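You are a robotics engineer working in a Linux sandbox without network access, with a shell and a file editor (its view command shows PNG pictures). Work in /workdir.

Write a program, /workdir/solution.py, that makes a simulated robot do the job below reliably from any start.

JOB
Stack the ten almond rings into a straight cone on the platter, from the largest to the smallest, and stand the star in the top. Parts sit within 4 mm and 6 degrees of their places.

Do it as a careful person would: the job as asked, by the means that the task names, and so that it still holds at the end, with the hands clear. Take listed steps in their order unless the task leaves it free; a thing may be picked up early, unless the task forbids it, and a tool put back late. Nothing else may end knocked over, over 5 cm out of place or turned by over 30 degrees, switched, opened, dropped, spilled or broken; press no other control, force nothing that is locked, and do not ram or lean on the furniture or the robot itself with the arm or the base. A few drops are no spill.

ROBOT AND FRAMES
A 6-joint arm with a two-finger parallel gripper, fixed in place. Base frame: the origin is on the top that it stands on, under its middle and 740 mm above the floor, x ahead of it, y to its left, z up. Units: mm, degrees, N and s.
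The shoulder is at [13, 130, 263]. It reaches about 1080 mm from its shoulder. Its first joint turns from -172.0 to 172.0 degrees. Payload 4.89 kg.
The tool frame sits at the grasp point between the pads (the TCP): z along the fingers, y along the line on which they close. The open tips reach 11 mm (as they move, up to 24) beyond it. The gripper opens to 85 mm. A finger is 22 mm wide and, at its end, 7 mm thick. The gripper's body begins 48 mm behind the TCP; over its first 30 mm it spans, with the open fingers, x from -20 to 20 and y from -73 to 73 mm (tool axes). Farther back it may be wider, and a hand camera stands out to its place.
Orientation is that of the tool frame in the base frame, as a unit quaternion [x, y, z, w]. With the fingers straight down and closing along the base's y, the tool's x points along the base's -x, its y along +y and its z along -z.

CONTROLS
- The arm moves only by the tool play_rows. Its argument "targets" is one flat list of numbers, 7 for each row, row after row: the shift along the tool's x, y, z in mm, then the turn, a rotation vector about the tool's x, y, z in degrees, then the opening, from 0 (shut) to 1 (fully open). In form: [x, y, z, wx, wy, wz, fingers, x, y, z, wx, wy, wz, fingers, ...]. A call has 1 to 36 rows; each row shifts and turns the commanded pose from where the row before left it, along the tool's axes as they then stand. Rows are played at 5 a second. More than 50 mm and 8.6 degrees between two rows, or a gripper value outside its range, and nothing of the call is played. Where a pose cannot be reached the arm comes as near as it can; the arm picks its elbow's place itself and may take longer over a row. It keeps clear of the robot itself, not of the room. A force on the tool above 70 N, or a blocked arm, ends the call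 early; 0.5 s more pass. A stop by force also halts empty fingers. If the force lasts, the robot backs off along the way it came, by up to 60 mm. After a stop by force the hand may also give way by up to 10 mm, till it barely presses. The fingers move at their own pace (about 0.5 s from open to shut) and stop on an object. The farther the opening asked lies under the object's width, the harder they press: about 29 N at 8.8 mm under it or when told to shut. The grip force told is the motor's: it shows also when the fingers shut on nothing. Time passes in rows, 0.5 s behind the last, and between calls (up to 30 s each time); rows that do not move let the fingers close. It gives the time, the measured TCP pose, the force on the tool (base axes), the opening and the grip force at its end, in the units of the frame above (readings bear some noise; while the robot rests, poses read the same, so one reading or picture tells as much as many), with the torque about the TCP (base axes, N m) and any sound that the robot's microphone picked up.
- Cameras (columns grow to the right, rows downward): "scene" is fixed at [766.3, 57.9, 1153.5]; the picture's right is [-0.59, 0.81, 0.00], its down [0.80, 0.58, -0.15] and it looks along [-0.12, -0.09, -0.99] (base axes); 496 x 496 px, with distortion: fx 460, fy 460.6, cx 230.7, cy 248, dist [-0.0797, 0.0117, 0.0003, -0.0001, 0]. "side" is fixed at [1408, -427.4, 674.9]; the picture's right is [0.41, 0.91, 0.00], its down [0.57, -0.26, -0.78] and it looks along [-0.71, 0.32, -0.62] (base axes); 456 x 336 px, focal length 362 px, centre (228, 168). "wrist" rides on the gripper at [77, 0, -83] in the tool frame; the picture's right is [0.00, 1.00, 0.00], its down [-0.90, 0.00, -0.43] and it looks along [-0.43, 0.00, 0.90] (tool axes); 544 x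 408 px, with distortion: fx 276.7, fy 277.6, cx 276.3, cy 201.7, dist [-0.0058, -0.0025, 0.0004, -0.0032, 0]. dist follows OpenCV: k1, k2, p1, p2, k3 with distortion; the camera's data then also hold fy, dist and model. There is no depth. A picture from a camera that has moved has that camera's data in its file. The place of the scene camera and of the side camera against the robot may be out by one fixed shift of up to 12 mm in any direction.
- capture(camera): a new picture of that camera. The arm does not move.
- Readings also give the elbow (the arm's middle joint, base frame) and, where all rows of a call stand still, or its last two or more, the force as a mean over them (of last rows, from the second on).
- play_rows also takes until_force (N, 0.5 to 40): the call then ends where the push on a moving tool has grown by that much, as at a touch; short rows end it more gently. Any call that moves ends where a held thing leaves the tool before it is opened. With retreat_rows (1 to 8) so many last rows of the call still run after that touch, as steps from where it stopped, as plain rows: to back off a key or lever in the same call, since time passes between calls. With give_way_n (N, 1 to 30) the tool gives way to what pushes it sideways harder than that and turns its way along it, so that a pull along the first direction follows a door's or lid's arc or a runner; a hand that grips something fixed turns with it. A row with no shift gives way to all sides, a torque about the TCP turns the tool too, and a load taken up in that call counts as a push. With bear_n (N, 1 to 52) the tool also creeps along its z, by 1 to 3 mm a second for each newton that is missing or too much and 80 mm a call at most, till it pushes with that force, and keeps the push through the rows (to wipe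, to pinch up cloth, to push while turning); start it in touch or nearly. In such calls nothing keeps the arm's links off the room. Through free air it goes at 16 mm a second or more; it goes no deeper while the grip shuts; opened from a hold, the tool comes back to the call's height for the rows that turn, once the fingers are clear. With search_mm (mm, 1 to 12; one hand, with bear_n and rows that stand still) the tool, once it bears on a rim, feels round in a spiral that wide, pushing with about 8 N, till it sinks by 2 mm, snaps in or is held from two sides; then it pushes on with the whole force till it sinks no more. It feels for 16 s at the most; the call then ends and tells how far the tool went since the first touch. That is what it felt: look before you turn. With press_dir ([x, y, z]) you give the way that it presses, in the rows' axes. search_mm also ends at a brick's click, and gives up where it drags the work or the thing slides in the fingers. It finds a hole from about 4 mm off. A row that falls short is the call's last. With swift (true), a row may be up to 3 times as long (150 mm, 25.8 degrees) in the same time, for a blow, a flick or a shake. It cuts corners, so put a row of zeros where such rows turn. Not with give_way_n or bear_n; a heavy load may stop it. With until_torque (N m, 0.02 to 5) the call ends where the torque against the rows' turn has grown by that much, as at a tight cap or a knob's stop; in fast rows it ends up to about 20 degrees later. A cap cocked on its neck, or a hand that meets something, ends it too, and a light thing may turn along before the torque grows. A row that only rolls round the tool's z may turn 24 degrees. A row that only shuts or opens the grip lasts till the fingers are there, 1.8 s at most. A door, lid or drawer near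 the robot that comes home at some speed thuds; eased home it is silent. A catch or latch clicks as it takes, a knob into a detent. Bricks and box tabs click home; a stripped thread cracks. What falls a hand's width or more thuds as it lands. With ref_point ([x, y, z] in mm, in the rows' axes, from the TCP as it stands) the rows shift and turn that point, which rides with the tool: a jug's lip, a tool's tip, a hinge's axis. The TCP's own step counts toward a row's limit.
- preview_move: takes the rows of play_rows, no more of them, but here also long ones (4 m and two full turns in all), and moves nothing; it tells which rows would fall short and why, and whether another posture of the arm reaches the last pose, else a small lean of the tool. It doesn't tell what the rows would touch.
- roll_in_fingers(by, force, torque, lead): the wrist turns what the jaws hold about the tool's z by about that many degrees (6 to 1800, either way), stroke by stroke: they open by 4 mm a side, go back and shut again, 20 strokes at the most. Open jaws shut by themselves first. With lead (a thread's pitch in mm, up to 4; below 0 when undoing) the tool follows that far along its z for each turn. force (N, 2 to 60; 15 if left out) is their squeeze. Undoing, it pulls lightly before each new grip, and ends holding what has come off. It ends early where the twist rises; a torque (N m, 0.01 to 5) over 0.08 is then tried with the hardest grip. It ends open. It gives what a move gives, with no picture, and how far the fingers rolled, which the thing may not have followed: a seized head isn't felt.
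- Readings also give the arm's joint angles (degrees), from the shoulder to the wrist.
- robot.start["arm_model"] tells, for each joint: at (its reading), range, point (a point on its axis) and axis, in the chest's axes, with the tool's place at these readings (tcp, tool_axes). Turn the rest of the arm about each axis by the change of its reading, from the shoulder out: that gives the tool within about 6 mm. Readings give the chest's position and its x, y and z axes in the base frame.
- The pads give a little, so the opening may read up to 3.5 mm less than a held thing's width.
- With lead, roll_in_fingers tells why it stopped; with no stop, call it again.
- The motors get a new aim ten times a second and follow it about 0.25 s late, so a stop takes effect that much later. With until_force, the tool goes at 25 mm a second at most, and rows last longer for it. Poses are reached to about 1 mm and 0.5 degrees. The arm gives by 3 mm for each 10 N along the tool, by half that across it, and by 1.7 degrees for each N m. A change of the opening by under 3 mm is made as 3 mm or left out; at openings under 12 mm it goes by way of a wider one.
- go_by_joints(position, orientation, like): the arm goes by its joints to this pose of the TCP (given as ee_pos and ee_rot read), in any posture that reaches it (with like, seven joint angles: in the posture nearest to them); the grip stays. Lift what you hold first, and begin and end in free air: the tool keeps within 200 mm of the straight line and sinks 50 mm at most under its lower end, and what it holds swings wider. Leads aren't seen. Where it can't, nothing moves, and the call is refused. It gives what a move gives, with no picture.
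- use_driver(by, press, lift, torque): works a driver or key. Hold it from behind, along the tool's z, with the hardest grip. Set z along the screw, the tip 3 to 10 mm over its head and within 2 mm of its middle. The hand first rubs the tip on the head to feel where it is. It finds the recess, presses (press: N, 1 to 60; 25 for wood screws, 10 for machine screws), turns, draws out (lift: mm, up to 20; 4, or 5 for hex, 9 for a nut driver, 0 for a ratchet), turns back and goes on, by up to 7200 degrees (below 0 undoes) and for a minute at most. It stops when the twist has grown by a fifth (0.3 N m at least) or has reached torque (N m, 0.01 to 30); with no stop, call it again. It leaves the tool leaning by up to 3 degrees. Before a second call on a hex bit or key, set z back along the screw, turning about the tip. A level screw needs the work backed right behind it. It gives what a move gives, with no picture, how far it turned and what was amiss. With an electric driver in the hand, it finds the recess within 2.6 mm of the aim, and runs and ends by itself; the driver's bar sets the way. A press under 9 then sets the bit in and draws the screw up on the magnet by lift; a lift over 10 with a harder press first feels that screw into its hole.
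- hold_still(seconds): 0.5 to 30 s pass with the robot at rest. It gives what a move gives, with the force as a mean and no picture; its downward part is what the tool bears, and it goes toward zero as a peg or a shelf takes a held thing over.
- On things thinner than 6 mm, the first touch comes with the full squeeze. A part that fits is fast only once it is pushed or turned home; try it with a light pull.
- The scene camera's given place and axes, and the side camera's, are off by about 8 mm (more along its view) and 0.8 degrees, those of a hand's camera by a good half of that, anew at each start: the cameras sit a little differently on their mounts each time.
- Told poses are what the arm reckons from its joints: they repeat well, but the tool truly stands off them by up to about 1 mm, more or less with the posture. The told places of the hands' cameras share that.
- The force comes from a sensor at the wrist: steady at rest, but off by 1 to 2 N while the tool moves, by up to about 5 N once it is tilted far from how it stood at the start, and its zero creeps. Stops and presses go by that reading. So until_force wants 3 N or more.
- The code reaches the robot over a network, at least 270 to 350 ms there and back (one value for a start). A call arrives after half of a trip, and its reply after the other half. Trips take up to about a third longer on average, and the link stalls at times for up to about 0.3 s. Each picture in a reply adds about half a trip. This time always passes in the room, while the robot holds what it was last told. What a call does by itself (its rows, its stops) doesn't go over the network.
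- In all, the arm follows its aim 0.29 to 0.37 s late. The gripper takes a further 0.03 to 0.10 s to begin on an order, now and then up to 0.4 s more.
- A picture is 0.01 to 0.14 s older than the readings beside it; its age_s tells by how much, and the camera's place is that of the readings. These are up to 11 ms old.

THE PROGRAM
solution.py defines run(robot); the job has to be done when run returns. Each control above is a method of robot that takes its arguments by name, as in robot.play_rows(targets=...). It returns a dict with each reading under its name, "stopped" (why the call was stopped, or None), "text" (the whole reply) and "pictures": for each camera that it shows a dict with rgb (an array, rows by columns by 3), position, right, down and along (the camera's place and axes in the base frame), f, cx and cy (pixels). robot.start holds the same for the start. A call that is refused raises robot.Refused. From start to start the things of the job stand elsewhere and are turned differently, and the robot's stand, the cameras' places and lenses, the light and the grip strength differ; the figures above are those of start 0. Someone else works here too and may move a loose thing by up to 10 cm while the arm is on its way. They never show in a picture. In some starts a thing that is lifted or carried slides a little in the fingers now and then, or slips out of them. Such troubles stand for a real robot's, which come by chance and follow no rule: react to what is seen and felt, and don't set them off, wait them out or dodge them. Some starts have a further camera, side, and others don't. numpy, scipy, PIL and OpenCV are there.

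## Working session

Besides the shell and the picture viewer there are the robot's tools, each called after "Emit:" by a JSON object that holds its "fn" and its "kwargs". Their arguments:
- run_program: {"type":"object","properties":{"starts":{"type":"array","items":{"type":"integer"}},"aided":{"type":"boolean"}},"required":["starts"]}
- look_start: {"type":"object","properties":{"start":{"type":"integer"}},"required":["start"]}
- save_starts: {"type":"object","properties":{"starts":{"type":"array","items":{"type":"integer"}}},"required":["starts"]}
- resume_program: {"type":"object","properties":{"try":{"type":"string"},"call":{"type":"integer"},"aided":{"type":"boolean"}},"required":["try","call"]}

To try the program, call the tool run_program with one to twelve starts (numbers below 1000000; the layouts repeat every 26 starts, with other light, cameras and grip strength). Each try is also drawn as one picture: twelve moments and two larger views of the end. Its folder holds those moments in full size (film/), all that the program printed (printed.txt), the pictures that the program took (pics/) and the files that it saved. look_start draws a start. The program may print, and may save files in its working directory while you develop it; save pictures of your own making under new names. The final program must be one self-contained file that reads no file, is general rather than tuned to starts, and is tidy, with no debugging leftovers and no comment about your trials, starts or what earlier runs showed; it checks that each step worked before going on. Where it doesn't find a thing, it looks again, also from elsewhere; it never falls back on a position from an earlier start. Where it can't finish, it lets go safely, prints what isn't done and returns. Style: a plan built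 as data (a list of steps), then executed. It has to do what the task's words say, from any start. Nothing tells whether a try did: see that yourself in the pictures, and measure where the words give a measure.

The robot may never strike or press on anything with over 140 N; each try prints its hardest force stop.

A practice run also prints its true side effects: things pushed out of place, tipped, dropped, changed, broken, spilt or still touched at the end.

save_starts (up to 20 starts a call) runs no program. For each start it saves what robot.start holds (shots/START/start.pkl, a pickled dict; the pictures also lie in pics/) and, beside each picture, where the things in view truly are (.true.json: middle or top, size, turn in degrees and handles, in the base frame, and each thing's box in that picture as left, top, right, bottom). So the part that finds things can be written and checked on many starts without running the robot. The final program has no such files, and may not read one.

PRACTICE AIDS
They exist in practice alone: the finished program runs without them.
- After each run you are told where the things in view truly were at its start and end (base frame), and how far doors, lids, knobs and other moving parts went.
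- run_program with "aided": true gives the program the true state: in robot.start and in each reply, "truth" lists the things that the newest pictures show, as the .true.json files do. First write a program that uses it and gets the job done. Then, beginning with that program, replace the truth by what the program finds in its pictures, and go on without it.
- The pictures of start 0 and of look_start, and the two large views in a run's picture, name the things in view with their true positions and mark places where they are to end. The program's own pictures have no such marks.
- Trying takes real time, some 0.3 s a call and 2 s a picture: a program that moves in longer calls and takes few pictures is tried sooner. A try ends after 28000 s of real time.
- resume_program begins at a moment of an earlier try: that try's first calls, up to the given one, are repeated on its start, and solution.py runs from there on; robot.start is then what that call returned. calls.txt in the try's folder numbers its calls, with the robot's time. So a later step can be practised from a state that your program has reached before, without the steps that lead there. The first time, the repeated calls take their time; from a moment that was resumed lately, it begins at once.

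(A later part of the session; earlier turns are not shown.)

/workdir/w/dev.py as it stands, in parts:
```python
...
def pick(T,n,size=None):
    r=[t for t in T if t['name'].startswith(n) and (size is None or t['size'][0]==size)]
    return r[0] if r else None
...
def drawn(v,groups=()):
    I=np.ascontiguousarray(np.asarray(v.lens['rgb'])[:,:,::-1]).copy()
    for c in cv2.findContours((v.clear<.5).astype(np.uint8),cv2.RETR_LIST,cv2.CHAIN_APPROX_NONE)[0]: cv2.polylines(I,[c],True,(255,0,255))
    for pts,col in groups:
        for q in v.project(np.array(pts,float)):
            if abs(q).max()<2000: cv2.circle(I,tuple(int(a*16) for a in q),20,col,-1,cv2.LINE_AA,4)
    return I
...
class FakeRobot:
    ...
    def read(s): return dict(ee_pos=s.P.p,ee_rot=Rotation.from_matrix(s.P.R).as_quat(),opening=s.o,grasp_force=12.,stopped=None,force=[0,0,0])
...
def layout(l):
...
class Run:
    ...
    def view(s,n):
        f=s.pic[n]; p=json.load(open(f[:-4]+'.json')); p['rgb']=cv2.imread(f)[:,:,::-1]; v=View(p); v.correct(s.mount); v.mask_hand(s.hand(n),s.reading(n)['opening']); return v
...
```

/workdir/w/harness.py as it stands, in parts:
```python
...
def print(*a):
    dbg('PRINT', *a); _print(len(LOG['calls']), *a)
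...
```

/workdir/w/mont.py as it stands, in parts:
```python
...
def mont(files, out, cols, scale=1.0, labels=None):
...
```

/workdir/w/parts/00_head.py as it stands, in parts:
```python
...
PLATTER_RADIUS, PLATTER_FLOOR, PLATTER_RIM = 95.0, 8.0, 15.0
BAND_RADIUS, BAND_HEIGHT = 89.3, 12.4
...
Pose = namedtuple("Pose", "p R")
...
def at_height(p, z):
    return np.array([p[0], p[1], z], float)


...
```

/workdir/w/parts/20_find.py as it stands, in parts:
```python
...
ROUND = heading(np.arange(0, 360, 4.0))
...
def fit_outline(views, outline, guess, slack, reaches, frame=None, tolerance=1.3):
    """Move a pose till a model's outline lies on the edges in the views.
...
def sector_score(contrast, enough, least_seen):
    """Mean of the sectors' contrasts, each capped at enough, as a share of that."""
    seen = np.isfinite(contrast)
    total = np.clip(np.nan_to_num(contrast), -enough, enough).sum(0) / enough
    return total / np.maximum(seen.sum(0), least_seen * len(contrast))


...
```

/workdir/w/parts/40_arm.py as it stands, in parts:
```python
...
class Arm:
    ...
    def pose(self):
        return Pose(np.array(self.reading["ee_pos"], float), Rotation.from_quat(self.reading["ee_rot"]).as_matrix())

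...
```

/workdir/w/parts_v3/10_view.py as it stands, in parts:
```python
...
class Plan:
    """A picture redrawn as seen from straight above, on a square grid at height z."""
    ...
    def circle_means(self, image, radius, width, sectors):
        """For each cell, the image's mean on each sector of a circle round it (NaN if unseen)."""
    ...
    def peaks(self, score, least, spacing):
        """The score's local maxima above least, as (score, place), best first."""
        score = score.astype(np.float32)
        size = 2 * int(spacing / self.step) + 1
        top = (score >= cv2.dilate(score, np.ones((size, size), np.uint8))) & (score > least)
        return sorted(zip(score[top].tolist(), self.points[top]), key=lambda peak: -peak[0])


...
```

```bash
cd /workdir/w && cat parts/50_grasp.py; sed -n 1,260p parts/60_job.py
```

```text
# ---------------------------------------------------------------- ways to hold the parts

Grasp = namedtuple("Grasp", "hand width opening cost")


def pads_on(spot, axes, width, inset, behind):
    """The hand's pose that puts the pads on a spot, inset from their lower side and behind their tips."""
    on_pad = [-np.sign(axes[2, 0]) * (FINGER_WIDTH / 2 - inset), 0, tip_reach(width) - behind]
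    return Pose(spot - axes @ on_pad, axes)


def pads_down_to(spot, axes, width, depth):
    """As pads_on, with the fingers' lowest corner at this depth below the spot."""
    sine, cosine = abs(axes[2, 0]), abs(axes[2, 2])
    inset = min(FINGER_WIDTH / 2, depth / max(2 * sine, 1e-6))
    return pads_on(spot, axes, width, inset, (depth - inset * sine) / cosine)


def ring_grasps(diameter, leans):
    """Holds on a ring's wall, or across a small ring, in the ring's axes; leaning ones reach farther."""
    sides = [-1, 1] * (diameter >= 72) + [0] * (diameter <= 72)
    grasps = []
    for yaw, lean, way, side in itertools.product(range(0, 360, 15), leans, (-1, 1), sides):
        axes = hand_axes(yaw, way * lean)
        width = WALL if side else diameter
        hand = pads_down_to(side * (diameter - WALL) / 2 * axes[:, 1], axes, width, 4.2)
        if lean or way > 0:
            grasps.append(Grasp(hand, width, width + 12, 0.25 * lean + abs(side) * (2 + 15 * lean / diameter)))
    return grasps


def topper_grasp(hand, radius, cost):
    """A list of this hold on the topper's collar or peg, empty if the shut fingers would meet the rest of it."""
    fingers = placed(hand_spheres(2 * radius + 3), hand)
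    free = (part_distance(TOPPER, fingers[:, :3]) - fingers[:, 3]).min() > 1
    return [Grasp(hand, 2 * radius, 2 * radius + 20, cost)] * int(free)


def collar_grasps(pose):
    """Holds on the collar from the star's side, which leave the peg free to go into the cone."""
    grasps = []
    for yaw, lean in itertools.product(range(0, 360, 10), range(-80, 81, 10)):
        axes = hand_axes(yaw, lean)
        cost = (lean ** 2 + angle_between(pose.R @ axes[:, 2], -UP) ** 2) / 200 + 2 * abs(axes[0, 1]) * (abs(lean) < 30)
        hand = pads_on(COLLAR_MIDDLE * UP, axes, 2 * COLLAR_RADIUS, max(6.5, 11 - abs(lean) / 5), 3.5 + abs(lean) / 50)
        grasps += topper_grasp(hand, COLLAR_RADIUS, cost)
    return grasps


def fetching_grasps(pose):
    """Holds from above on a lying topper's collar or peg, good for moving it but not for seating it."""
    grasps = []
    spots = ((COLLAR_MIDDLE, COLLAR_RADIUS, 0), (PEG_LENGTH / 3, PEG_RADIUS, 5), (1.0, PEG_RADIUS, 9))
    pads = ((5, 4.0, 0), (9, 2.5, 2), (12, 2.2, 3))
    for (height, radius, cost), (inset, behind, more), yaw, lean in itertools.product(
            spots, pads, (-5, 0, 5, 175, 180, 185), range(-60, 61, 3)):
        axes = hand_axes(bearing(pose.R[:, 2]) + yaw, lean)
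        hand = compose(inverse(pose), pads_on(pose.p + height * pose.R[:, 2], axes, 2 * radius, inset, behind))
        grasps += topper_grasp(hand, radius, cost + more + abs(lean) / 10 + 2 * bool(yaw % 180))
    return grasps


def way_out(part, pose):
    """The direction from which the hand comes to a part, and in which it lifts it."""
    return UP if part == TOPPER else unit(UP + pose.R[:, 2])


def hover_height(part):
    return 72.0 if part == TOPPER else 48.0


def centred(in_hand, part, grasp):
    """A part's pose in the tool's axes once the closing fingers have drawn it to their middle."""
    planned = inverse(grasp.hand)
    if part == TOPPER:
        spot = COLLAR_MIDDLE * UP
        axes = swing(in_hand.R[:, 2], in_hand.R[:, 2] * [1, 0, 1] + planned.R[:, 2] * [0, 1, 0]) @ in_hand.R
        collar = (in_hand.p + in_hand.R @ spot) * [1, 0, 1] + (planned.p + planned.R @ spot) * [0, 1, 0]
        return Pose(collar - axes @ spot, axes)
    offset = planned.p[1] - 110 / part * np.sign(planned.p[1]) * (grasp.width == WALL)
    return Pose(np.array([in_hand.p[0], offset, in_hand.p[2]]), in_hand.R)


def fit_in_hand(view, part, grasp, hand, expected):
    """The pose of a held part, which may have slid between the pads or swung about them."""
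    closing = hand.R[:, 1]
    across = unit(np.cross(closing, expected.R[:, 2]))
    pads = Pose(hand.p + 0.8 * tip_reach(grasp.width) * hand.R[:, 2],
                np.column_stack([across, closing, np.cross(across, closing)]))
    swings = [(0, 10), (0, -10), (0, 20), (0, -20)]
    if part == TOPPER:
        outline, slack = topper_outline, (3, 0.3, 3, 0.5, 6, 6)
    elif grasp.width == part:
        outline, slack = squashed(ring_outline(part), hand, 0.04), (4, 1, 4, 1, 4, 0)
    else:
        outline, slack = squashed(ring_outline(part), hand, 0.058), (4, 1, 2, 6, 4, 0)
        droop = -np.sign((expected.p - pads.p) @ closing) * np.sign(pads.R[2, 2])
        swings = [(droop * angle, 0) for angle in (7, 14, 21, 30)] + swings[:2]
    fits = []
    for about_across, about_closing in [(0, 0)] + swings:
        guess = nudged(expected, np.array([0, 0, 0, about_across, about_closing, 0.0]), pads)
        fits.append(fit_outline([view], outline, guess, slack, (6, 4, 2.5, 2), pads))
    return max(fits, key=lambda fit: fit.support + 0.04 * (fit is fits[0]))

# ---------------------------------------------------------------- knowing the table

class Survey:
    """Finds the things on the table with the hand camera and keeps the room's map true."""

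    def __init__(self, arm):
        self.arm, self.room = arm, arm.room
        self.stacked = []
        self.homes = {}
        self.crust = 0.5

    def find_platter(self):
        places = [self.room.platter.p] if self.room.platter else []
        for place in places + [SHOULDER * [1, 1, 0] + reach * heading(way) for reach, way in TABLE_PLACES]:
            with suppress(NoWay):
                platter = find_platter(self.arm.look(place, 600, 10, bearing(place - SHOULDER)), place, 450)
                if platter:
                    self.move_platter(platter)
                    return
        raise Trouble("the platter is not to be seen")

    def calibrate(self, sights):
        """Find the hand camera's mounting error from views of the platter: (direction, distance, slant)."""
        platter = self.room.platter
        views = [self.arm.look(platter.p, distance, slant, bearing(platter.p - SHOULDER) + yaw)
                 for yaw, distance, slant in sights]
        mount, platter, misfits = calibrate(views, platter)
        dbg("cal", mount, platter.p, misfits)  # DBG
        dbg("mount", Pose(mount, np.eye(3)), platter)  # DBG
        if misfits.max() > 0.6:
            self.find_platter()
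            raise Trouble("the views of the platter disagree")
        self.arm.mount, self.room.platter = mount, platter
        return views

    def find_card(self):
        for sights in CARD_SIGHTS:
            self.room.card = find_card(self.calibrate(sights), self.room.platter)
            if self.room.card:
                self.room.floor = 32.0
                return
        raise Trouble("the card is not to be seen")

    def search_places(self):
        """Places round the platter to look at, first those to either side as seen from the card."""
        along = bearing(self.room.card.R[:, 0])
        return [self.room.platter.p + reach * heading(along + way) for reach, way in SEARCH_PLACES]

    def scan(self, place, distance):
        """Look at a place and note the loose parts round it."""
        view = self.arm.look(at_height(place, 0), distance, 10, bearing(place - SHOULDER))
        self.note_rings(view, place, 380.0)
        for red, _ in topper_blobs(view)[::-1]:
            collar = view.on_plane(red, COLLAR_RADIUS)[0]
            if TOPPER not in self.stacked and apart(collar, place) < 380.0:
                self.room.parts[TOPPER] = Pose(at_height(collar, 0), np.eye(3))

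    def note_rings(self, view, place, reach):
        loose = [diameter for diameter in DIAMETERS if diameter not in self.stacked]
        best = {}
        for _, diameter, middle in ring_candidates(view, place, reach, loose, RING_REST)[:25] if loose else []:
            fit = fit_outline([view], ring_outline(diameter), Pose(middle, np.eye(3)), (10, 10, 0, 0, 0, 0), (4, 3))
            if fit.support > 0.7 and fit.support * fit.seen > best.get(diameter, 0.5):
                best[diameter], self.room.parts[diameter] = fit.support * fit.seen, fit.pose
        for diameter in best:
            middle = self.room.parts[diameter].p
            self.homes.setdefault(diameter, middle)
            if best[diameter] == max(best.values()):
                wall = view.project(middle + (diameter - WALL) / 2 * ROUND)
                self.crust = np.median(view.sample(view.crust, wall[view.sees(wall)]))

    def map_table(self):
        for place in self.search_places()[:2]:
            self.scan(place, 480.0)
        dbg("map", list(self.room.parts))  # DBG

    def whereabouts(self, part):
        """Places where a part may be: where it last was, wherever a search shows it, and on the cone."""
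        places = self.search_places()
        if part in self.room.parts:
            places.insert(0, self.room.parts[part].p)
            yield places[0]
        for place in places:
            self.room.parts.pop(part, None)
            with suppress(NoWay):
                self.scan(place, 400.0)
            if part in self.room.parts:
                yield self.room.parts[part].p
        yield at_height(self.room.platter.p, seat_height(part))

    def measure(self, part, thorough=False):
        """Find a loose part's pose; give the close views in which its whole outline shows."""
        for place in self.whereabouts(part):
            with suppress(NoWay):
                fit, views = self.sight_topper(place) if part == TOPPER else self.sight_ring(part, place, thorough)
                dbg("meas", part, fit)  # DBG
                if fit.support > SURE[part == TOPPER] and fit.seen > (0.5 if views else 0.1):
                    self.room.parts[part] = fit.pose
                    return views
        raise Trouble("it is not to be found")

    def sight_topper(self, place):
        views = self.arm.look_round(place + 22 * UP, 175, 30, (-70, 0, 70))
        return fit_topper(views, place + COLLAR_RADIUS * UP), views

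    def sight_ring(self, diameter, place, thorough):
        """One view does for a ring that lies flat; in doubt it is looked at from all round."""
        if apart(place, self.room.platter.p) < 50:
            with suppress(Trouble):
                if np.linalg.norm(self.check_ring(diameter)) < 8:
                    return Fit(self.room.parts[diameter], 1.0, 1.0), []
        views = [self.arm.look(place, 250, 15)]
        self.note_rings(views[0], place, 160.0)
        guess = self.room.parts.get(diameter, Pose(place, np.eye(3)))
        fit = fit_outline(views, ring_outline(diameter), guess, RING_SLACK, (6, 4, 2.5))
        if not thorough and fit.support > SURE[0] and fit.seen > 0.5:
            return fit, views
        views += self.arm.look_round(guess.p + 15 * UP, 280, 55, (-135, -45, 45, 135))
        self.room.parts.pop(diameter, None)
        askew = fit_askew_ring(views, diameter, guess.p, self.room, self.crust)
        fit = fit_outline(views, ring_outline(diameter), askew.pose, (4, 4, 4, 6, 6, 0), (4, 2.5))
        dbg("askew", askew, fit)  # DBG
        return (fit, views[:1]) if askew.seen > 0.8 and fit.support > SURE[0] else (askew, [])

    def track_platter(self, view):
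        """Update the place of the platter, and of the cone on it; tell whether the view shows it."""
        fit = fit_outline([view], band_outline, self.room.platter, (10, 10, 0, 0, 0, 0), (8, 4, 3))
        dbg("plat", fit)  # DBG
        if fit.support < 0.5 or fit.support * fit.seen < 0.18:
            return False
        self.move_platter(fit.pose)
        return True

    def move_platter(self, pose):
        for part in self.stacked:
            self.room.parts[part] = shifted(self.room.parts[part], pose.p - self.room.platter.p)
        self.room.platter = pose

    def look_at_cone(self):
        """A view down the cone's axis, wherever the platter now stands."""
        for _ in range(3):
            before = self.room.platter.p
            view = self.arm.look(before, 277 + RING_HEIGHT * len(self.stacked) / 2, 0)
            if not self.track_platter(view):
                self.find_platter()
            elif apart(before, self.room.platter.p) < 5:
                return view
        raise Trouble("the platter could not be measured")

    def seat(self, part):
        """Where the part belongs: a ring over the platter's middle, the topper over the top ring's."""
        below = self.room.parts[DIAMETERS[-1]] if part == TOPPER else self.room.platter
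        return at_height(below.p, seat_height(part))

    def check_ring(self, diameter):
        """Look at the top ring's hole; tell how far it is off the platter's middle."""
        view = self.look_at_cone()
        guess = Pose(self.seat(diameter), np.eye(3))
        fit = fit_outline([view], ring_outline(diameter, hole_only=True), guess, (10, 10, 0, 0, 0, 0), (8, 4, 2.5),
                          tolerance=2.2)
        dbg("check", fit, round(apart(fit.pose.p, guess.p), 1))  # DBG
        if fit.support < 0.6:
            raise Trouble("the ring is not on the cone")
        axes = self.room.parts.get(diameter, guess).R
        self.room.parts[diameter] = Pose(fit.pose.p, swing(axes[:, 2], UP) @ axes)
        return fit.pose.p - guess.p

    def rings_astray(self):
        """The stacked rings whose grooves, seen from the sides and then once more, are off the platter's middle."""
        views, astray = [], [part for part in self.stacked if part != TOPPER]
        for turns in ((-115, 0, 115), (-140, -60, 60)):
            if astray:
                middle = self.room.platter.p + RING_HEIGHT * len(self.stacked) / 2 * UP
                views += self.arm.look_round(middle, 260, 65, turns)
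                band = fit_outline(views, band_outline, self.room.platter, (10, 10, 2, 0, 0, 0), (8, 4, 3))
                if band.support < 0.4:
                    self.look_at_cone()
                    raise Trouble("the platter is not where it was")
                fits = {ring: fit_outline(views, groove_outline(ring), Pose(self.seat(ring), np.eye(3)),
                                          (8, 8, 1.5, 0, 0, 0), (5, 4, 3, 2)) for ring in astray}
                dbg("cone", band, *fits.values())  # DBG
                astray = [ring for ring, fit in fits.items() if fit.support > 0.5 and apart(fit.pose.p, band.pose.p) > ASTRAY]
        return astray


# ---------------------------------------------------------------- taking and placing

Held = namedtuple("Held", "part pose grasp origin")


class Job:
    """The steps that move things."""

    def __init__(self, robot):
        self.room = Room()
        self.arm = Arm(robot, self.room)
        self.survey = Survey(self.arm)
        self.stacked = self.survey.stacked
        self.held = None
        self.in_doubt = False
        self.blocked, self.slipped = [], []

    def rise(self):
        pose = self.arm.pose
        self.arm.slide(Pose(at_height(pose.p, max(pose.p[2], CARD_HEIGHT + 135)), pose.R), 45.0)

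    def staging(self, part, origin):
        """The shift from a part's seat to where it waits: beside the cone, on the side that it comes from."""
        way = unit((origin.p - self.room.platter.p) * [1, 1, 0])
        return 48 * UP + (PLATTER_RADIUS + (COLLAR_RADIUS if part == TOPPER else part / 2)) * way

    def placings(self, held):
        """The hand's poses that seat a part held so; first those turned least, with the cone not behind the part."""
        hands = [compose(Pose(self.survey.seat(held.part), turn(UP, yaw)), inverse(held.pose)) for yaw in range(0, 360, 15)]
        aside = self.staging(held.part, held.origin)
        hand, arm = self.room.clearances(stacked_poses(hands), hand_spheres(held.grasp.opening), 0.0)
        free = ((hand > (-5 if held.part == TOPPER else -1.5)) & (arm > ARM_MARGIN)
                & (self.arm.room_at([shifted(hand, aside) for hand in hands]).min(0) > 0))
        roll = arm_postures(stacked_poses([self.arm.pose] + hands))[1]
        behind = np.maximum(np.cross(stacked_poses(hands).R[..., 1], unit(aside * [1, 1, 0]))[:, 2], 0.2)
        return [hands[k] for k in np.argsort(abs(roll[1:] - roll[0]) + 0.5 * abs(roll[1:]) + 400 * behind) if free[k]]

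    def ranked(self, grasps, part, pose):
        """The holds on a part at this pose that the arm reaches with room for the fingers, the best first."""
        hands = stacked_poses([compose(pose, grasp.hand) for grasp in grasps])
        costs = np.array([grasp.cost for grasp in grasps])
        for opening in {grasp.opening for grasp in grasps}:
            which = np.array([grasp.opening == opening for grasp in grasps])
            rooms = [self.room.clearances(Pose(hands.p[which] + lift * way_out(part, pose), hands.R[which]),
                                          hand_spheres(opening), 0.0) for lift in (0, 8, 20, hover_height(part))]
            hand, arm = np.min(rooms, 0)
            costs[which] += np.where((hand > 1) & (arm > 1), 2 * np.clip(5 - hand, 0, 5) + 0.05 * np.clip(70 - arm, 0, 70)
                                     + 1.5 * np.clip(ARM_MARGIN - arm, 0, ARM_MARGIN), np.inf)
        roll = arm_postures(hands)[1]
        costs += 0.015 * abs(roll - arm_postures(stacked_poses([self.arm.pose]))[1]) + 0.01 * abs(roll)
        if part != TOPPER:
            outward = (hands.p - pose.p) * [1, 1, 0] / ((part - WALL) / 2)
            costs += 10 * np.clip(outward @ self.room.card.R[:, 1] + 0.2, 0, 1)
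        for failed in self.blocked:
            alike = (np.linalg.norm(hands.p - failed.p, axis=1) < 35) & (abs(hands.R[..., 1] @ failed.R[:, 1]) > 0.85)
            costs += 15 * alike
        return [grasps[k] for k in np.argsort(costs) if np.isfinite(costs[k])]

    def seating_grasps(self, part, pose):
        """The best few holds with which a part at this pose can be both taken and seated."""
        if apart(pose.p, self.room.platter.p) < PLATTER_RADIUS or part != TOPPER and tilt_of(pose) > LEVEL:
            return []
        grasps = self.ranked(collar_grasps(pose) if part == TOPPER else ring_grasps(part, SEATING_LEANS), part, pose)
        return list(itertools.islice((g for g in grasps if self.placings(Held(part, inverse(g.hand), g, pose))), 6))

    def pick(self, part, grasps, views):
        """Grip the part and lift it; the views that measured it are checked from just above it."""
        arm, pose = self.arm, self.room.parts[part]
        if not grasps:
            raise Trouble("there is no way to grip it")
        way, height = way_out(part, pose), hover_height(part)
        grasps = [grasp for grasp in grasps if grasp.opening == grasps[0].opening]
        arm.open_to(grasps[0].opening)
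        grasp = grasps[arm.travel([shifted(compose(pose, g.hand), height * way) for g in grasps], tight=True)]
```

```bash
cd /workdir/w && sed -n '261,$p' parts/60_job.py; cat build.sh; cat dev.py; cat st.py; ls ../runs | tail -20
```

```text
        if views:
            view = arm.picture()
            outline, slack = (topper_outline, TOPPER_SLACK) if part == TOPPER else (ring_outline(part), RING_SLACK)
            fit = fit_outline(views + [view], outline, pose, slack, (4, 2.5, 2))
            here = fit_outline([view], outline, fit.pose, np.full(6, 0.01), (3,))
            dbg("hover", here, fit)  # DBG
            if here.support < 0.3:
                raise Trouble("it has been moved")
            pose = self.room.parts[part] = fit.pose
        hand = compose(pose, grasp.hand)
        dbg("grasp", hand.p, round(angle_between(hand.R[:, 2], -UP)), grasp.width)  # DBG
        arm.slide(shifted(hand, (height - 12) * way))
        if arm.creep(hand) > 2.0:
            self.blocked.append(hand)
            raise Trouble("a finger came down on something")
        self.grip(part, grasp)
        self.held = Held(part, centred(compose(inverse(arm.pose), pose), part, grasp), grasp, pose)
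        del self.room.parts[part]
        arm.load = placed(part_spheres(part), self.held.pose)
        arm.slide(shifted(arm.pose, 55 * way), 12.0)

    def grip(self, part, grasp):
        """Close the fingers, a little tighter or looser each time, till the squeeze is firm but gentle."""
        wanted = SQUEEZE + FIRMER * (part in self.slipped)
        pinch, stiffness = (4.5, 2.5) if grasp.width == part else (2.3, 4.5)
        pinch += (wanted - SQUEEZE) / stiffness
        for _ in range(6):
            self.arm.open_to(grasp.width - pinch)
            force = self.arm.reading["grasp_force"]
            dbg("grip", round(pinch, 1), self.arm.reading["opening"], force)  # DBG
            if abs(force - wanted) < SQUEEZE_SPAN or part == TOPPER and force > wanted:
                return
            self.arm.open_to(grasp.opening)
            pinch += np.clip((wanted - force) / stiffness, -2.0, 9.0 / stiffness)
        raise Trouble("the fingers found nothing")

    def check_hold(self):
        """Take note if the held part has slid in the fingers; lay a ring down if it hangs from them."""
        part, hand = self.held.part, self.arm.pose
        if self.arm.reading["grasp_force"] < 2:
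            raise Trouble("it is no longer in the fingers")
        expected = compose(hand, self.held.pose)
        fit = fit_in_hand(self.arm.picture(), part, self.held.grasp, hand, expected)
        dbg("inhand", expected, fit)  # DBG
        sure = fit.support > 0.5
        if sure and np.linalg.norm((fit.pose.p - expected.p) * [1, 1, 0.6]) > 2.2:
            self.held = self.held._replace(pose=compose(inverse(hand), fit.pose))
        if part != TOPPER and (tilt_of(fit.pose) > LEVEL or not sure) and self.slipped.count(part) < 2:
            self.slipped.append(part)
            self.set_aside()
            raise Trouble("it has swung in the fingers")

    def seating(self):
        """The hand's poses that seat the held part; without any, the part is laid down."""
        hands = self.placings(self.held)
        if not hands:
            self.set_aside()
            raise Trouble("it cannot be seated as it is held")
        return hands

    def place(self, allowance):
        """Set the held part on the cone, aiming off by the allowance, which is given in the hand's axes."""
        arm, part = self.arm, self.held.part
        sunk = PEG_LENGTH if part == TOPPER else 0.0
        hands = self.seating()
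        hand = hands[arm.travel([shifted(hand, self.staging(part, self.held.origin)) for hand in hands])]
        self.check_hold()
        axes = swing(hand.R @ self.held.pose.R[:, 2], UP) @ hand.R @ self.held.pose.R

        def seated():
            return compose(Pose(self.survey.seat(part) + hand.R @ allowance * [1, 1, 0], axes), inverse(self.held.pose))

        arm.travel([raised(seated(), sunk + 28)], tight=True)
        if not self.survey.track_platter(arm.picture()):
            self.survey.look_at_cone()
            arm.travel([raised(seated(), sunk + 28)], tight=True)
        arm.slide(raised(seated(), max(8, sunk + 4)), 8.0)
        short = arm.creep(raised(seated(), -2.5)) - 2.5
        dbg("down", round(short, 1), arm.reading["force"], compose(arm.pose, self.held.pose))  # DBG
        if part == TOPPER and short > 8.5:
            arm.slide(raised(arm.pose, 40))
            self.set_aside()
            raise Trouble("the peg has not gone in")
        self.release()

    def release(self):
        arm = self.arm
        self.room.parts[self.held.part] = compose(arm.pose, self.held.pose)
        opening, self.held, arm.load = self.held.grasp.opening, None, np.zeros((0, 4))
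        arm.open_to(opening)
        arm.slide(raised(arm.pose, 75), 15.0)

    def resting_places(self):
        """Poses on the sheets, where rings were, in which the held part can be laid down and taken again."""
        part, in_hand, grasp, origin = self.held
        axes = origin.R if part == TOPPER else swing(origin.R[:, 2], UP) @ origin.R
        spheres = placed(part_spheres(part), Pose(np.zeros(3), axes))
        height = SHEET_TOP - (spheres[:, 2] - spheres[:, 3]).min() if part == TOPPER else RING_REST
        homes = sorted(self.survey.homes.items(), key=lambda home: (home[0] != part, -home[0]))
        for (_, spot), yaw in itertools.product(homes, (0, 60, -60, 120, -120, 180)):
            there = Pose(at_height(spot, height), turn(UP, yaw) @ axes)
            hand = compose(there, inverse(in_hand))
            load = np.vstack([hand_spheres(grasp.opening), self.arm.load])
            hand_room, arm_room = self.room.clearances(stacked_poses([hand, raised(hand, 60)]), load, -10.0)
            if hand_room.min() > 5 and arm_room.min() > ARM_MARGIN and self.seating_grasps(part, there):
                yield there

    def set_aside(self):
        """Lay the held part down on a free place, or else where it was taken from."""
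        there = next(self.resting_places(), self.held.origin)
        hand = compose(there, inverse(self.held.pose))
        dbg("aside", there, hand)  # DBG
        self.arm.travel([raised(hand, 60)], tight=True)
        self.arm.slide(raised(hand, 25))
        self.arm.creep(raised(hand, -8))
        self.release()

    def move_aside(self, part, views):
        """Take a part with any hold, and lay it down on a free place."""
        pose = self.room.parts[part]
        grasps = collar_grasps(pose) + fetching_grasps(pose) if part == TOPPER else ring_grasps(part, MOVING_LEANS)
        self.pick(part, self.ranked(grasps, part, pose), views)
        self.set_aside()

    def take(self, part):
        """Pick a part up with a hold that can seat it; one that lies awkwardly is first moved aside."""
        if self.held:
            self.set_aside()
        for _ in range(4):
            views = self.survey.measure(part, self.in_doubt)
            grasps = self.seating_grasps(part, self.room.parts[part])
            if not grasps:
                self.move_aside(part, views)
            if self.in_doubt:
                self.check_cone()
            elif grasps:
                self.pick(part, grasps, views)
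                return
        raise Trouble("there is no good way to take it")

    def stack(self, diameter):
        """Put a ring on the cone, and set it again with the same hold till it lies in the middle."""
        self.take(diameter)
        _, _, grasp, origin = self.held
        allowance = np.zeros(3)
        for again in range(4):
            if again:
                self.pick(diameter, [grasp], [])
                self.held = self.held._replace(origin=origin)
            self.place(allowance)
            axes = self.arm.pose.R
            miss = self.survey.check_ring(diameter)
            if np.linalg.norm(miss) < SEATED:
                self.stacked.append(diameter)
                return
            allowance -= miss @ axes * [0.5, 0.8, 0.5]
        raise Trouble("it will not stay in the middle")

    def crown(self, part):
        """Stand the topper in the top ring, and see that it is upright and all the way in."""
        self.take(part)
        self.place(np.zeros(3))
        fit, _ = self.survey.sight_topper(self.survey.seat(part))
        dbg("crown", Pose(self.survey.seat(part), np.eye(3)), fit)  # DBG
        if fit.support < SURE[1]:
            raise Trouble("the star is not on the cone")
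        self.room.parts[part] = fit.pose
        miss = fit.pose.p + COLLAR_TOP * fit.pose.R[:, 2] - at_height(self.room.platter.p, seat_height(part) + COLLAR_TOP)
        if np.linalg.norm(miss) > ASTRAY or tilt_of(fit.pose) > LEVEL:
            raise Trouble("the star is not straight in the top")
        self.stacked.append(part)

    def check_cone(self):
        """See that no ring has been pushed off its place; if one has, take the cone down as far as that."""
        astray = self.survey.rings_astray()
        if self.in_doubt and self.stacked and self.stacked[-1] != TOPPER:
            top = self.stacked.pop()
            if np.linalg.norm(self.survey.check_ring(top)) > ASTRAY:
                astray.append(top)
            self.stacked.append(top)
        if not astray:
            self.in_doubt = False
            return
        while astray[0] in self.stacked:
            part = self.stacked.pop()
            if part != TOPPER:
                self.survey.check_ring(part)
            self.move_aside(part, [])
        raise Trouble(f"the {astray[0]} mm ring had left its place")

    def recover(self):
        """After a trouble: note where a lost part fell, and lift the hand clear."""
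        arm = self.arm
        self.in_doubt = bool(self.survey.homes)
        if self.held and arm.reading["grasp_force"] < 2:
            part, fallen = self.held.part, compose(arm.pose, self.held.pose)
            dbg("lost", part, fallen)  # DBG
            self.slipped.append(part)
            self.room.parts[part] = Pose(at_height(fallen.p, RING_REST), np.eye(3))
            self.held, arm.load = None, np.zeros((0, 4))
        with suppress(Trouble):
            arm.slide(raised(arm.pose, max(25, 110 - arm.pose.p[2])), 15.0)

    def retire(self):
        """Lay down whatever is still held, and take the hand well clear."""
        if self.held:
            self.set_aside()
        if self.room.card:
            self.arm.look(self.room.platter.p, 480, 0)


# ---------------------------------------------------------------- the plan

Step = namedtuple("Step", "text action arguments part", defaults=((), None))


def make_plan(job):
    plan = [
        Step("lift the hand above the table", job.rise),
        Step("find the platter", job.survey.find_platter),
        Step("find the card", job.survey.find_card),
        Step("calibrate the hand camera", job.survey.calibrate, (CLOSE_SIGHTS,)),
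        Step("find the loose parts", job.survey.map_table),
    ]
    for part in DIAMETERS + [TOPPER]:
        if part == TOPPER:
            plan.append(Step("stand the star in the top", job.crown, (part,), part))
        else:
            plan.append(Step(f"stack the {part} mm ring", job.stack, (part,), part))
        if part in CONE_CHECKS:
            plan.append(Step("check that the cone is straight", job.check_cone))
    return plan + [Step("take the hand clear", job.retire)]


def run(robot):
    job = Job(robot)
    plan = make_plan(job)
    number, failures = 0, [0] * len(plan)
    while number < len(plan) and failures[number] < ATTEMPTS:
        step = plan[number]
        try:
            step.action(*step.arguments)
            number += 1
        except (Trouble, robot.Refused) as trouble:
            print(f"{step.text}: {trouble}")
            failures[number] += 1
            job.recover()
            number = min([number] + [k for k, other in enumerate(plan) if other.part and other.part not in job.stacked])
    if number == len(plan):
        print("The cone is stacked and the star stands in its top.")
        return
    with suppress(Trouble, robot.Refused):
        job.retire()
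    print("Not done: " + "; ".join(step.text for step in plan[number:]))
#!/bin/bash
cd /workdir
if [ "$1" = final ]; then cat w/parts/*.py | grep -v '# DBG$' > solution.py; else cat w/parts/*.py w/harness.py $1 > solution.py; fi
python3 -m py_compile solution.py && wc -l solution.py
import sys,glob,pickle,json,os,time
sys.path.insert(0,'/workdir/w')
from mont import *
def dbg(*a): pass
for f in sorted(glob.glob('/workdir/w/parts/*.py')): exec(compile(open(f).read(),f,'exec'))
np.set_printoptions(precision=2,suppress=True,linewidth=170)
def truth(s):
    T={}
    for c in ['scene','side','wrist']:
        for x in json.load(open(f'/workdir/shots/{s}/pics/000_{c}.true.json'))['things']:
            if 'size' in x: T[(x['name'],tuple(x['centre']),x['size'][0])]=x
    return list(T.values())
def pick(T,n,size=None):
    r=[t for t in T if t['name'].startswith(n) and (size is None or t['size'][0]==size)]
    return r[0] if r else None
STARTS=sorted(int(os.path.basename(os.path.dirname(f))) for f in glob.glob('/workdir/shots/*/start.pkl'))
def load_views(path):
    L=pickle.load(open(path,'rb')); V={}
    A=heading(np.arange(0,360,4.)); Tn=heading(np.arange(0,360,4.)+90)
    for tag,pic,p,q,o,_ in L['pics']:
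        v=View(pic); v.mask_hand(Pose(np.array(p),Rotation.from_quat(q).as_matrix()),o); V.setdefault(tag,[]).append(v)
    c=pick(L['things'],'red')['centre']; x=np.array([0,0,0,0,0,0,c[0],c[1],12.4])
    for reach in (12,8,4,3,3):
        tr=[trace(v,v.red,x[6:9]+89.3*A,Tn,-A,reach,0.05,ridge=5) for v in V['platter']]
        def res(x):
            for v in V['platter']: v.correct(x[:6])
            return np.concatenate([softened(misses(t,x[6:9]+89.3*A)) for t in tr])
        x=least_squares(res,x).x
    for vs in V.values():
        for v in vs: v.correct(x[:6])
    return L,V,x
def zoom(v,c,r,pts=(),size=480):
    u=v.project(np.array(c,float)); k=size/(2*r*v.pixels_per_mm(np.array(c,float))); M=np.array([[k,0,size/2-k*u[0]],[0,k,size/2-k*u[1]]])
    I=cv2.warpAffine(np.ascontiguousarray(v.lens['rgb'][:,:,::-1]),M,(size,size),flags=cv2.INTER_CUBIC)
    for px,col in pts:
        for q in px: cv2.circle(I,tuple(int(a*16) for a in (M@[q[0],q[1],1])),16,col,-1,cv2.LINE_AA,4)
    return I
def load_log(path):
    L=pickle.load(open(path,'rb')); V={}; TT={}
    for tag,pic,p,q,o,tr in L['pics']:
        v=View(pic); v.mask_hand(Pose(np.array(p),Rotation.from_quat(q).as_matrix()),o); V.setdefault(tag,[]).append(v)
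        for t in (tr or []):
            if 'size' in t: TT[(t['name'],tuple(t['centre']),t['size'][0])]=t
    for t in L['things']:
        if 'size' in t: TT[(t['name'],tuple(t['centre']),t['size'][0])]=t
    return list(TT.values()),V
def drawn(v,groups=()):
    I=np.ascontiguousarray(np.asarray(v.lens['rgb'])[:,:,::-1]).copy()
    for c in cv2.findContours((v.clear<.5).astype(np.uint8),cv2.RETR_LIST,cv2.CHAIN_APPROX_NONE)[0]: cv2.polylines(I,[c],True,(255,0,255))
    for pts,col in groups:
        for q in v.project(np.array(pts,float)):
            if abs(q).max()<2000: cv2.circle(I,tuple(int(a*16) for a in q),20,col,-1,cv2.LINE_AA,4)
    return I
def true_room(T,room):
    pl=at_height(pick(T,'red')['centre'],0); room.platter=Pose(pl,np.eye(3)); room.floor=32.
    L=pick(T,'lea')
    if L: room.card=Pose(at_height(L['centre'],0),turn(UP,L['yaw']))
    for D in DIAMETERS:
        t=pick(T,'alm',D)
        if t: room.parts[D]=Pose(at_height(t['centre'],10.5),np.eye(3))
    room.parts[TOPPER]=true_topper(pick(T,'star'))
def true_topper(t):
    R=turn(UP,t['yaw'])@turn([1,0,0],t['tilt']) if t['tilt']!=83 else turn(UP,135)@turn([1,0,0],83)@turn(UP,80); return Pose(np.array(t['centre'])-33*R[:,2],R)
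class FakeRobot:
    Refused=ValueError
    def __init__(s,p=(450,100,400)):
        s.P=Pose(np.array(p,float),hand_axes(0)); s.o=85.; s.start=s.read(); s.rows=0
    def read(s): return dict(ee_pos=s.P.p,ee_rot=Rotation.from_matrix(s.P.R).as_quat(),opening=s.o,grasp_force=12.,stopped=None,force=[0,0,0])
    def play_rows(s,targets,**k):
        for r in np.reshape(targets,(-1,7)):
            assert np.linalg.norm(r[:3])<=50 and np.linalg.norm(r[3:6])<=8.6,r
            s.P=compose(s.P,Pose(r[:3],turn(r[3:6],1))); s.o=r[6]*85; s.rows+=1
        return s.read()
CARDS={0:(368,-348,133),12:(500,267,41)}
def layout(l):
    T={}
    for s in (l+26,l):
        if s in STARTS:
            for t in truth(s): T[(t['name'],t['size'][0])]=t
    T=list(T.values())
    if not pick(T,'lea'):
        pl=np.array(pick(T,'red')['centre']); x,y,yaw=CARDS.get(l,(pl[0]-185,pl[1]-185,135))
        T.append(dict(name='leaflet',centre=[x,y,133],yaw=yaw,size=[420]))
    return T
class Run:
    def __init__(s,d):
        s.d=d if os.path.isdir(d) else sorted(glob.glob('/workdir/runs/*_start%s'%d))[-1]; s.L=pickle.load(open(s.d+'/log.pkl','rb')); s.calls=s.L['calls']
        caps=[k+1 for k,c in enumerate(s.calls) if c[0]=='capture']
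        fs=[f for f in sorted(glob.glob(s.d+'/pics/*.png'),key=lambda f:int(os.path.basename(f).split('_')[0])) if not os.path.basename(f).startswith('000')]
        s.pic=dict(zip(caps,[f for f in fs if f.endswith('wrist.png')][-len(caps):]))
        cal=[d for d in s.L['dbg'] if d[1].startswith('cal')]
        s.mount=np.array(cal[-1][1].split('[')[1].split(']')[0].split(),float) if cal else np.zeros(6)
        m=[d for d in s.L['dbg'] if d[1].startswith('mount')]
        if m: s.mount=m[-1][2][1][0]; s.platter=Pose(*m[-1][2][2])
    def reading(s,n): return next((c[2] for c in s.calls[:n][::-1] if 'ee_pos' in c[2]),s.L['start'])
    def hand(s,n): r=s.reading(n); return Pose(np.array(r['ee_pos']),Rotation.from_quat(r['ee_rot']).as_matrix())
    def view(s,n):
        f=s.pic[n]; p=json.load(open(f[:-4]+'.json')); p['rgb']=cv2.imread(f)[:,:,::-1]; v=View(p); v.correct(s.mount); v.mask_hand(s.hand(n),s.reading(n)['opening']); return v
    def true(s,n,name,size=None):
        for c in s.calls[:n][::-1]:
            t=pick([t for t in c[2].get('truth',[]) if 'size' in t],name,size)
            if t: return t
    def dbg(s,key): return [d for d in s.L['dbg'] if d[1].startswith(key)]
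def outline_pts(v,outline,pose): return np.vstack([pose.p+g[1]@pose.R.T for g in outline(v,pose)])
def exact_mount(r):
    if r.dbg('mount'): return r
    d=r.dbg('cal')[-1]; ns=[n for n in sorted(r.pic) if n<=d[0]][-6:]; vs=[r.view(n) for n in ns]
    for v in vs: v.correct(r.mount)
    c=np.array(d[1].split('[')[2].split(']')[0].split(),float)
    r.mount,r.platter,_=calibrate(vs,Pose(c,np.eye(3))); return r
exec(open('/workdir/w/ana.py').read().split('def moves')[0])
def job_at(r,n):
    S=series(r); st={}
    for k,s in S.items():
        ns=[m for m in s if m<=n] or [min(s)]; st[k]=s[max(ns)]
    rb=FakeRobot(); rb.P=r.hand(n); rb.o=r.reading(n)['opening']; rb.start=rb.read(); job=Job(rb); room=job.room
    L=st[('lea',0)]; room.floor=32.; room.platter=r.platter; room.card=Pose(at_height(L['centre'],0),turn(UP,L['yaw'])); job.arm.mount=r.mount
    for D in DIAMETERS:
        c=np.array(st[('alm',D)]['centre'])+0.5*UP; room.parts[D]=Pose(c,np.eye(3))
        job.survey.homes[D]=np.array(S[('alm',D)][min(S[('alm',D)])]['centre'])
        if apart(c,room.platter.p)<8 and abs(c[2]-seat_height(D))<2: job.stacked.append(D)
    room.parts[TOPPER]=true_topper(st[('sta',0)])
    return job
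014_start57
014_start58
014_start59
014_start60
014_start61
014_start62
015_start58
016_start60
017_start65
017_start66
017_start67
017_start68
017_start69
017_start70
018_start71
018_start73
018_start83
018_start90
018_start94
018_start95
```

```bash
cd /workdir/w && cat harness.py mont.py ed.py; ls ../runs/018_start90 ../runs/018_start90/pics | head -60; cat ../runs/018_start90/printed.txt | head -20
```

```text
import pickle as _pickle, traceback as _tb, time as _time
LOG = {'calls': [], 'dbg': []}
def _fmt(a):
    if isinstance(a, Fit): return '<%s s%.2f v%.2f>' % (_fmt(a.pose), a.support, a.seen)
    if isinstance(a, Pose): return '%s t%.1f' % (_fmt(a.p), angle_between(a.R[:, 2], UP))
    if isinstance(a, (np.ndarray, list)) and len(a) and not isinstance(a[0], str) and 'topper' not in list(map(str, a)): return '[' + ' '.join('%.1f' % x if abs(x) >= 1 else '%.2f' % x for x in a) + ']'
    return str(a)
def dbg(*a):
    LOG['dbg'].append((len(LOG['calls']), ' '.join(_fmt(x) for x in a), [tuple(x) if isinstance(x, Pose) else (tuple(x.pose) if isinstance(x, Fit) and x.pose else None) for x in a]))
_print = print
def print(*a):
    dbg('PRINT', *a); _print(len(LOG['calls']), *a)
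class _Spy:
    def __init__(s, robot): s._r = robot; s.start = robot.start; s.Refused = robot.Refused
    def __getattr__(s, name):
        def call(**k):
            r = getattr(s._r, name)(**k)
            LOG['calls'].append((name, k, {x: y for x, y in r.items() if x != 'pictures'}))
            return r
        return call
_run = run
def run(robot):
    LOG['start'] = {x: y for x, y in robot.start.items() if x != 'pictures'}
    try:
        (globals().get('dev_run') or _run)(_Spy(robot))
    except Exception:
        print(_tb.format_exc()[-900:])
    finally:
        _pickle.dump(LOG, open('log.pkl', 'wb'))
        open('dbg.txt', 'w').write('\n'.join('%d %s' % d[:2] for d in LOG['dbg']) + '\n')
import cv2, numpy as np, sys, os
def mont(files, out, cols, scale=1.0, labels=None):
    ims=[cv2.imread(f) if isinstance(f,str) else f for f in files]
    ims=[cv2.resize(i,None,fx=scale,fy=scale,interpolation=cv2.INTER_CUBIC if scale>1 else cv2.INTER_AREA) for i in ims]
    h=max(i.shape[0] for i in ims); w=max(i.shape[1] for i in ims)
    rows=(len(ims)+cols-1)//cols
    M=np.zeros((rows*h,cols*w,3),np.uint8)
    for k,i in enumerate(ims):
        i=i.copy()
        if labels: cv2.putText(i,str(labels[k]),(5,20),cv2.FONT_HERSHEY_SIMPLEX,0.6,(0,255,255),2)
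        M[(k//cols)*h:(k//cols)*h+i.shape[0],(k%cols)*w:(k%cols)*w+i.shape[1]]=i
    cv2.imwrite(out,M)
def scatter(pts, title, size=420):
    """pts: list of (x,y,bgr)"""
    I=np.full((size,size,3),255,np.uint8); x=np.array([p[0] for p in pts]); y=np.array([p[1] for p in pts])
    x0,x1,y0,y1=x.min(),x.max(),y.min(),y.max()
    f=lambda a,b:(int(40+(a-x0)/(x1-x0+1e-9)*(size-55)),int(size-25-(b-y0)/(y1-y0+1e-9)*(size-50)))
    for t in np.linspace(0,1,6):
        a=x0+t*(x1-x0); b=y0+t*(y1-y0)
        cv2.line(I,f(a,y0),f(a,y1),(225,225,225)); cv2.line(I,f(x0,b),f(x1,b),(225,225,225))
        cv2.putText(I,'%.4g'%round(a,1),(f(a,y0)[0]-14,size-8),0,.35,(0,0,0)); cv2.putText(I,'%.4g'%round(b,1),(0,f(x0,b)[1]+3),0,.35,(0,0,0))
    for a,b,c in pts: cv2.circle(I,f(a,b),2,c,-1)
    cv2.putText(I,title,(60,15),0,.5,(0,0,0)); return I
import re
def sub(f,a,b):
    f='/workdir/w/parts/'+f; s=open(f).read(); assert s.count(a)==1,(f,a,s.count(a)); open(f,'w').write(s.replace(a,b))
def redef(f,name,new,indent=''):
    """replace the def/class of that name (up to the next thing at the same indent)"""
    f='/workdir/w/parts/'+f; s=open(f).read()
    m=re.search(r'^%s(def|class) %s\b.*?\n(?=\n+(?: {0,%d}\S)|\Z)'%(indent,name,len(indent)),s,re.S|re.M); assert m,name
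    end=m.end()
    if not new:
        while end<len(s) and s[end]=='\n': end+=1
    open(f,'w').write(s[:m.start()]+new.lstrip('\n')+s[end:])
def remeth(f,name,new): redef(f,name,new,'    ')
../runs/018_start90:
calls.txt
dbg.txt
film
film.png
log.pkl
pics
printed.txt
solution.py

../runs/018_start90/pics:
000_scene.json
000_scene.png
000_side.json
000_side.png
000_wrist.json
000_wrist.png
003_wrist.json
003_wrist.png
006_wrist.json
006_wrist.png
009_wrist.json
009_wrist.png
012_wrist.json
012_wrist.png
016_wrist.json
016_wrist.png
018_wrist.json
018_wrist.png
021_wrist.json
021_wrist.png
024_wrist.json
024_wrist.png
027_wrist.json
027_wrist.png
030_wrist.json
030_wrist.png
033_wrist.json
033_wrist.png
036_wrist.json
036_wrist.png
040_wrist.json
040_wrist.png
042_wrist.json
042_wrist.png
046_wrist.json
046_wrist.png
048_wrist.json
048_wrist.png
052_wrist.json
052_wrist.png
055_wrist.json
055_wrist.png
058_wrist.json
058_wrist.png
060_wrist.json
060_wrist.png
064_wrist.json
064_wrist.png
067_wrist.json
9 find the platter: the platter is not to be seen
18 find the platter: the platter is not to be seen
27 find the platter: the platter is not to be seen
36 find the platter: the platter is not to be seen
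45 find the platter: the platter is not to be seen
54 find the platter: the platter is not to be seen
63 find the platter: the platter is not to be seen
72 find the platter: the platter is not to be seen
73 Not done: find the platter; find the card; calibrate the hand camera; find the loose parts; stack the 142 mm ring; stack the 132 mm ring; stack the 122 mm ring; stack the 112 mm ring; check that the cone is straight; stack the 102 mm ring; stack the 92 mm ring; stack the 82 mm ring; check that the cone is straight; stack the 72 mm ring; stack the 62 mm ring; stack the 52 mm ring; check that the cone is straight; stand the star in the top; check that the cone is straight; take the hand clear
```

```bash
cd /workdir/w && cat > t40.py <<'E'
exec(open('dev.py').read())
r=Run('90'); ns=sorted(r.pic)[:4]; print(ns)
T=layout(12); pl=np.array(pick(T,'red')['centre']); print(pl)
ims=[cv2.imread(r.d+'/pics/000_scene.png')[:408],]+[drawn(r.view(n),[(at_height(pl,12.4)+89.3*ROUND[::6],(0,255,0))]) for n in ns]
mont(ims,'o.png',3)
for n in ns:
    v=r.view(n)
    plan=Plan(v,pl,100+PLATTER_RADIUS+20,BAND_HEIGHT,3.0)
    band, inside, outside = (plan.circle_means(v.red, BAND_RADIUS + k, 6, 12) for k in (0, -10, 11))
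    pk=plan.peaks(sector_score(band - np.maximum(inside, outside), 0.12, 0.6), 0.1, 40)[:2]
    print(n,v.pose.p,pk,[fit_outline([v], band_outline, Pose(at_height(p,0),np.eye(3)), (20, 20, 0, 0, 0, 0), (8, 5, 4))[1:] for _,p in pk])
E
python3 t40.py
```

```text
[3, 5, 7, 9]
[599.  -3.   7.]
3 [455.6   0.1 590.9] [(0.1581113040447235, array([411. , -62. ,  12.4])), (0.15078748762607574, array([759. , 178. ,  12.4]))] [(0.0, 0.0), (0.0, 0.0)]
5 [ 346.2 -341.3  590.7] [(0.23730510473251343, array([588. , -14. ,  12.4])), (0.2328088879585266, array([ 594. , -188. ,   12.4]))] [(0.0, 0.0), (0.0, 0.0)]
7 [348.7 341.7 590.9] [(0.29609909653663635, array([588. ,  16. ,  12.4])), (0.2030639499425888, array([756. , 178. ,  12.4]))] [(0.0, 0.0), (0.0, 0.0)]
9 [656.7  -0.5 542.8] [(0.24063247442245483, array([600. ,   1. ,  12.4])), (0.13739392161369324, array([669. , 190. ,  12.4]))] [(1.0, 0.34444444444444444), (0.0, 0.0)]
```

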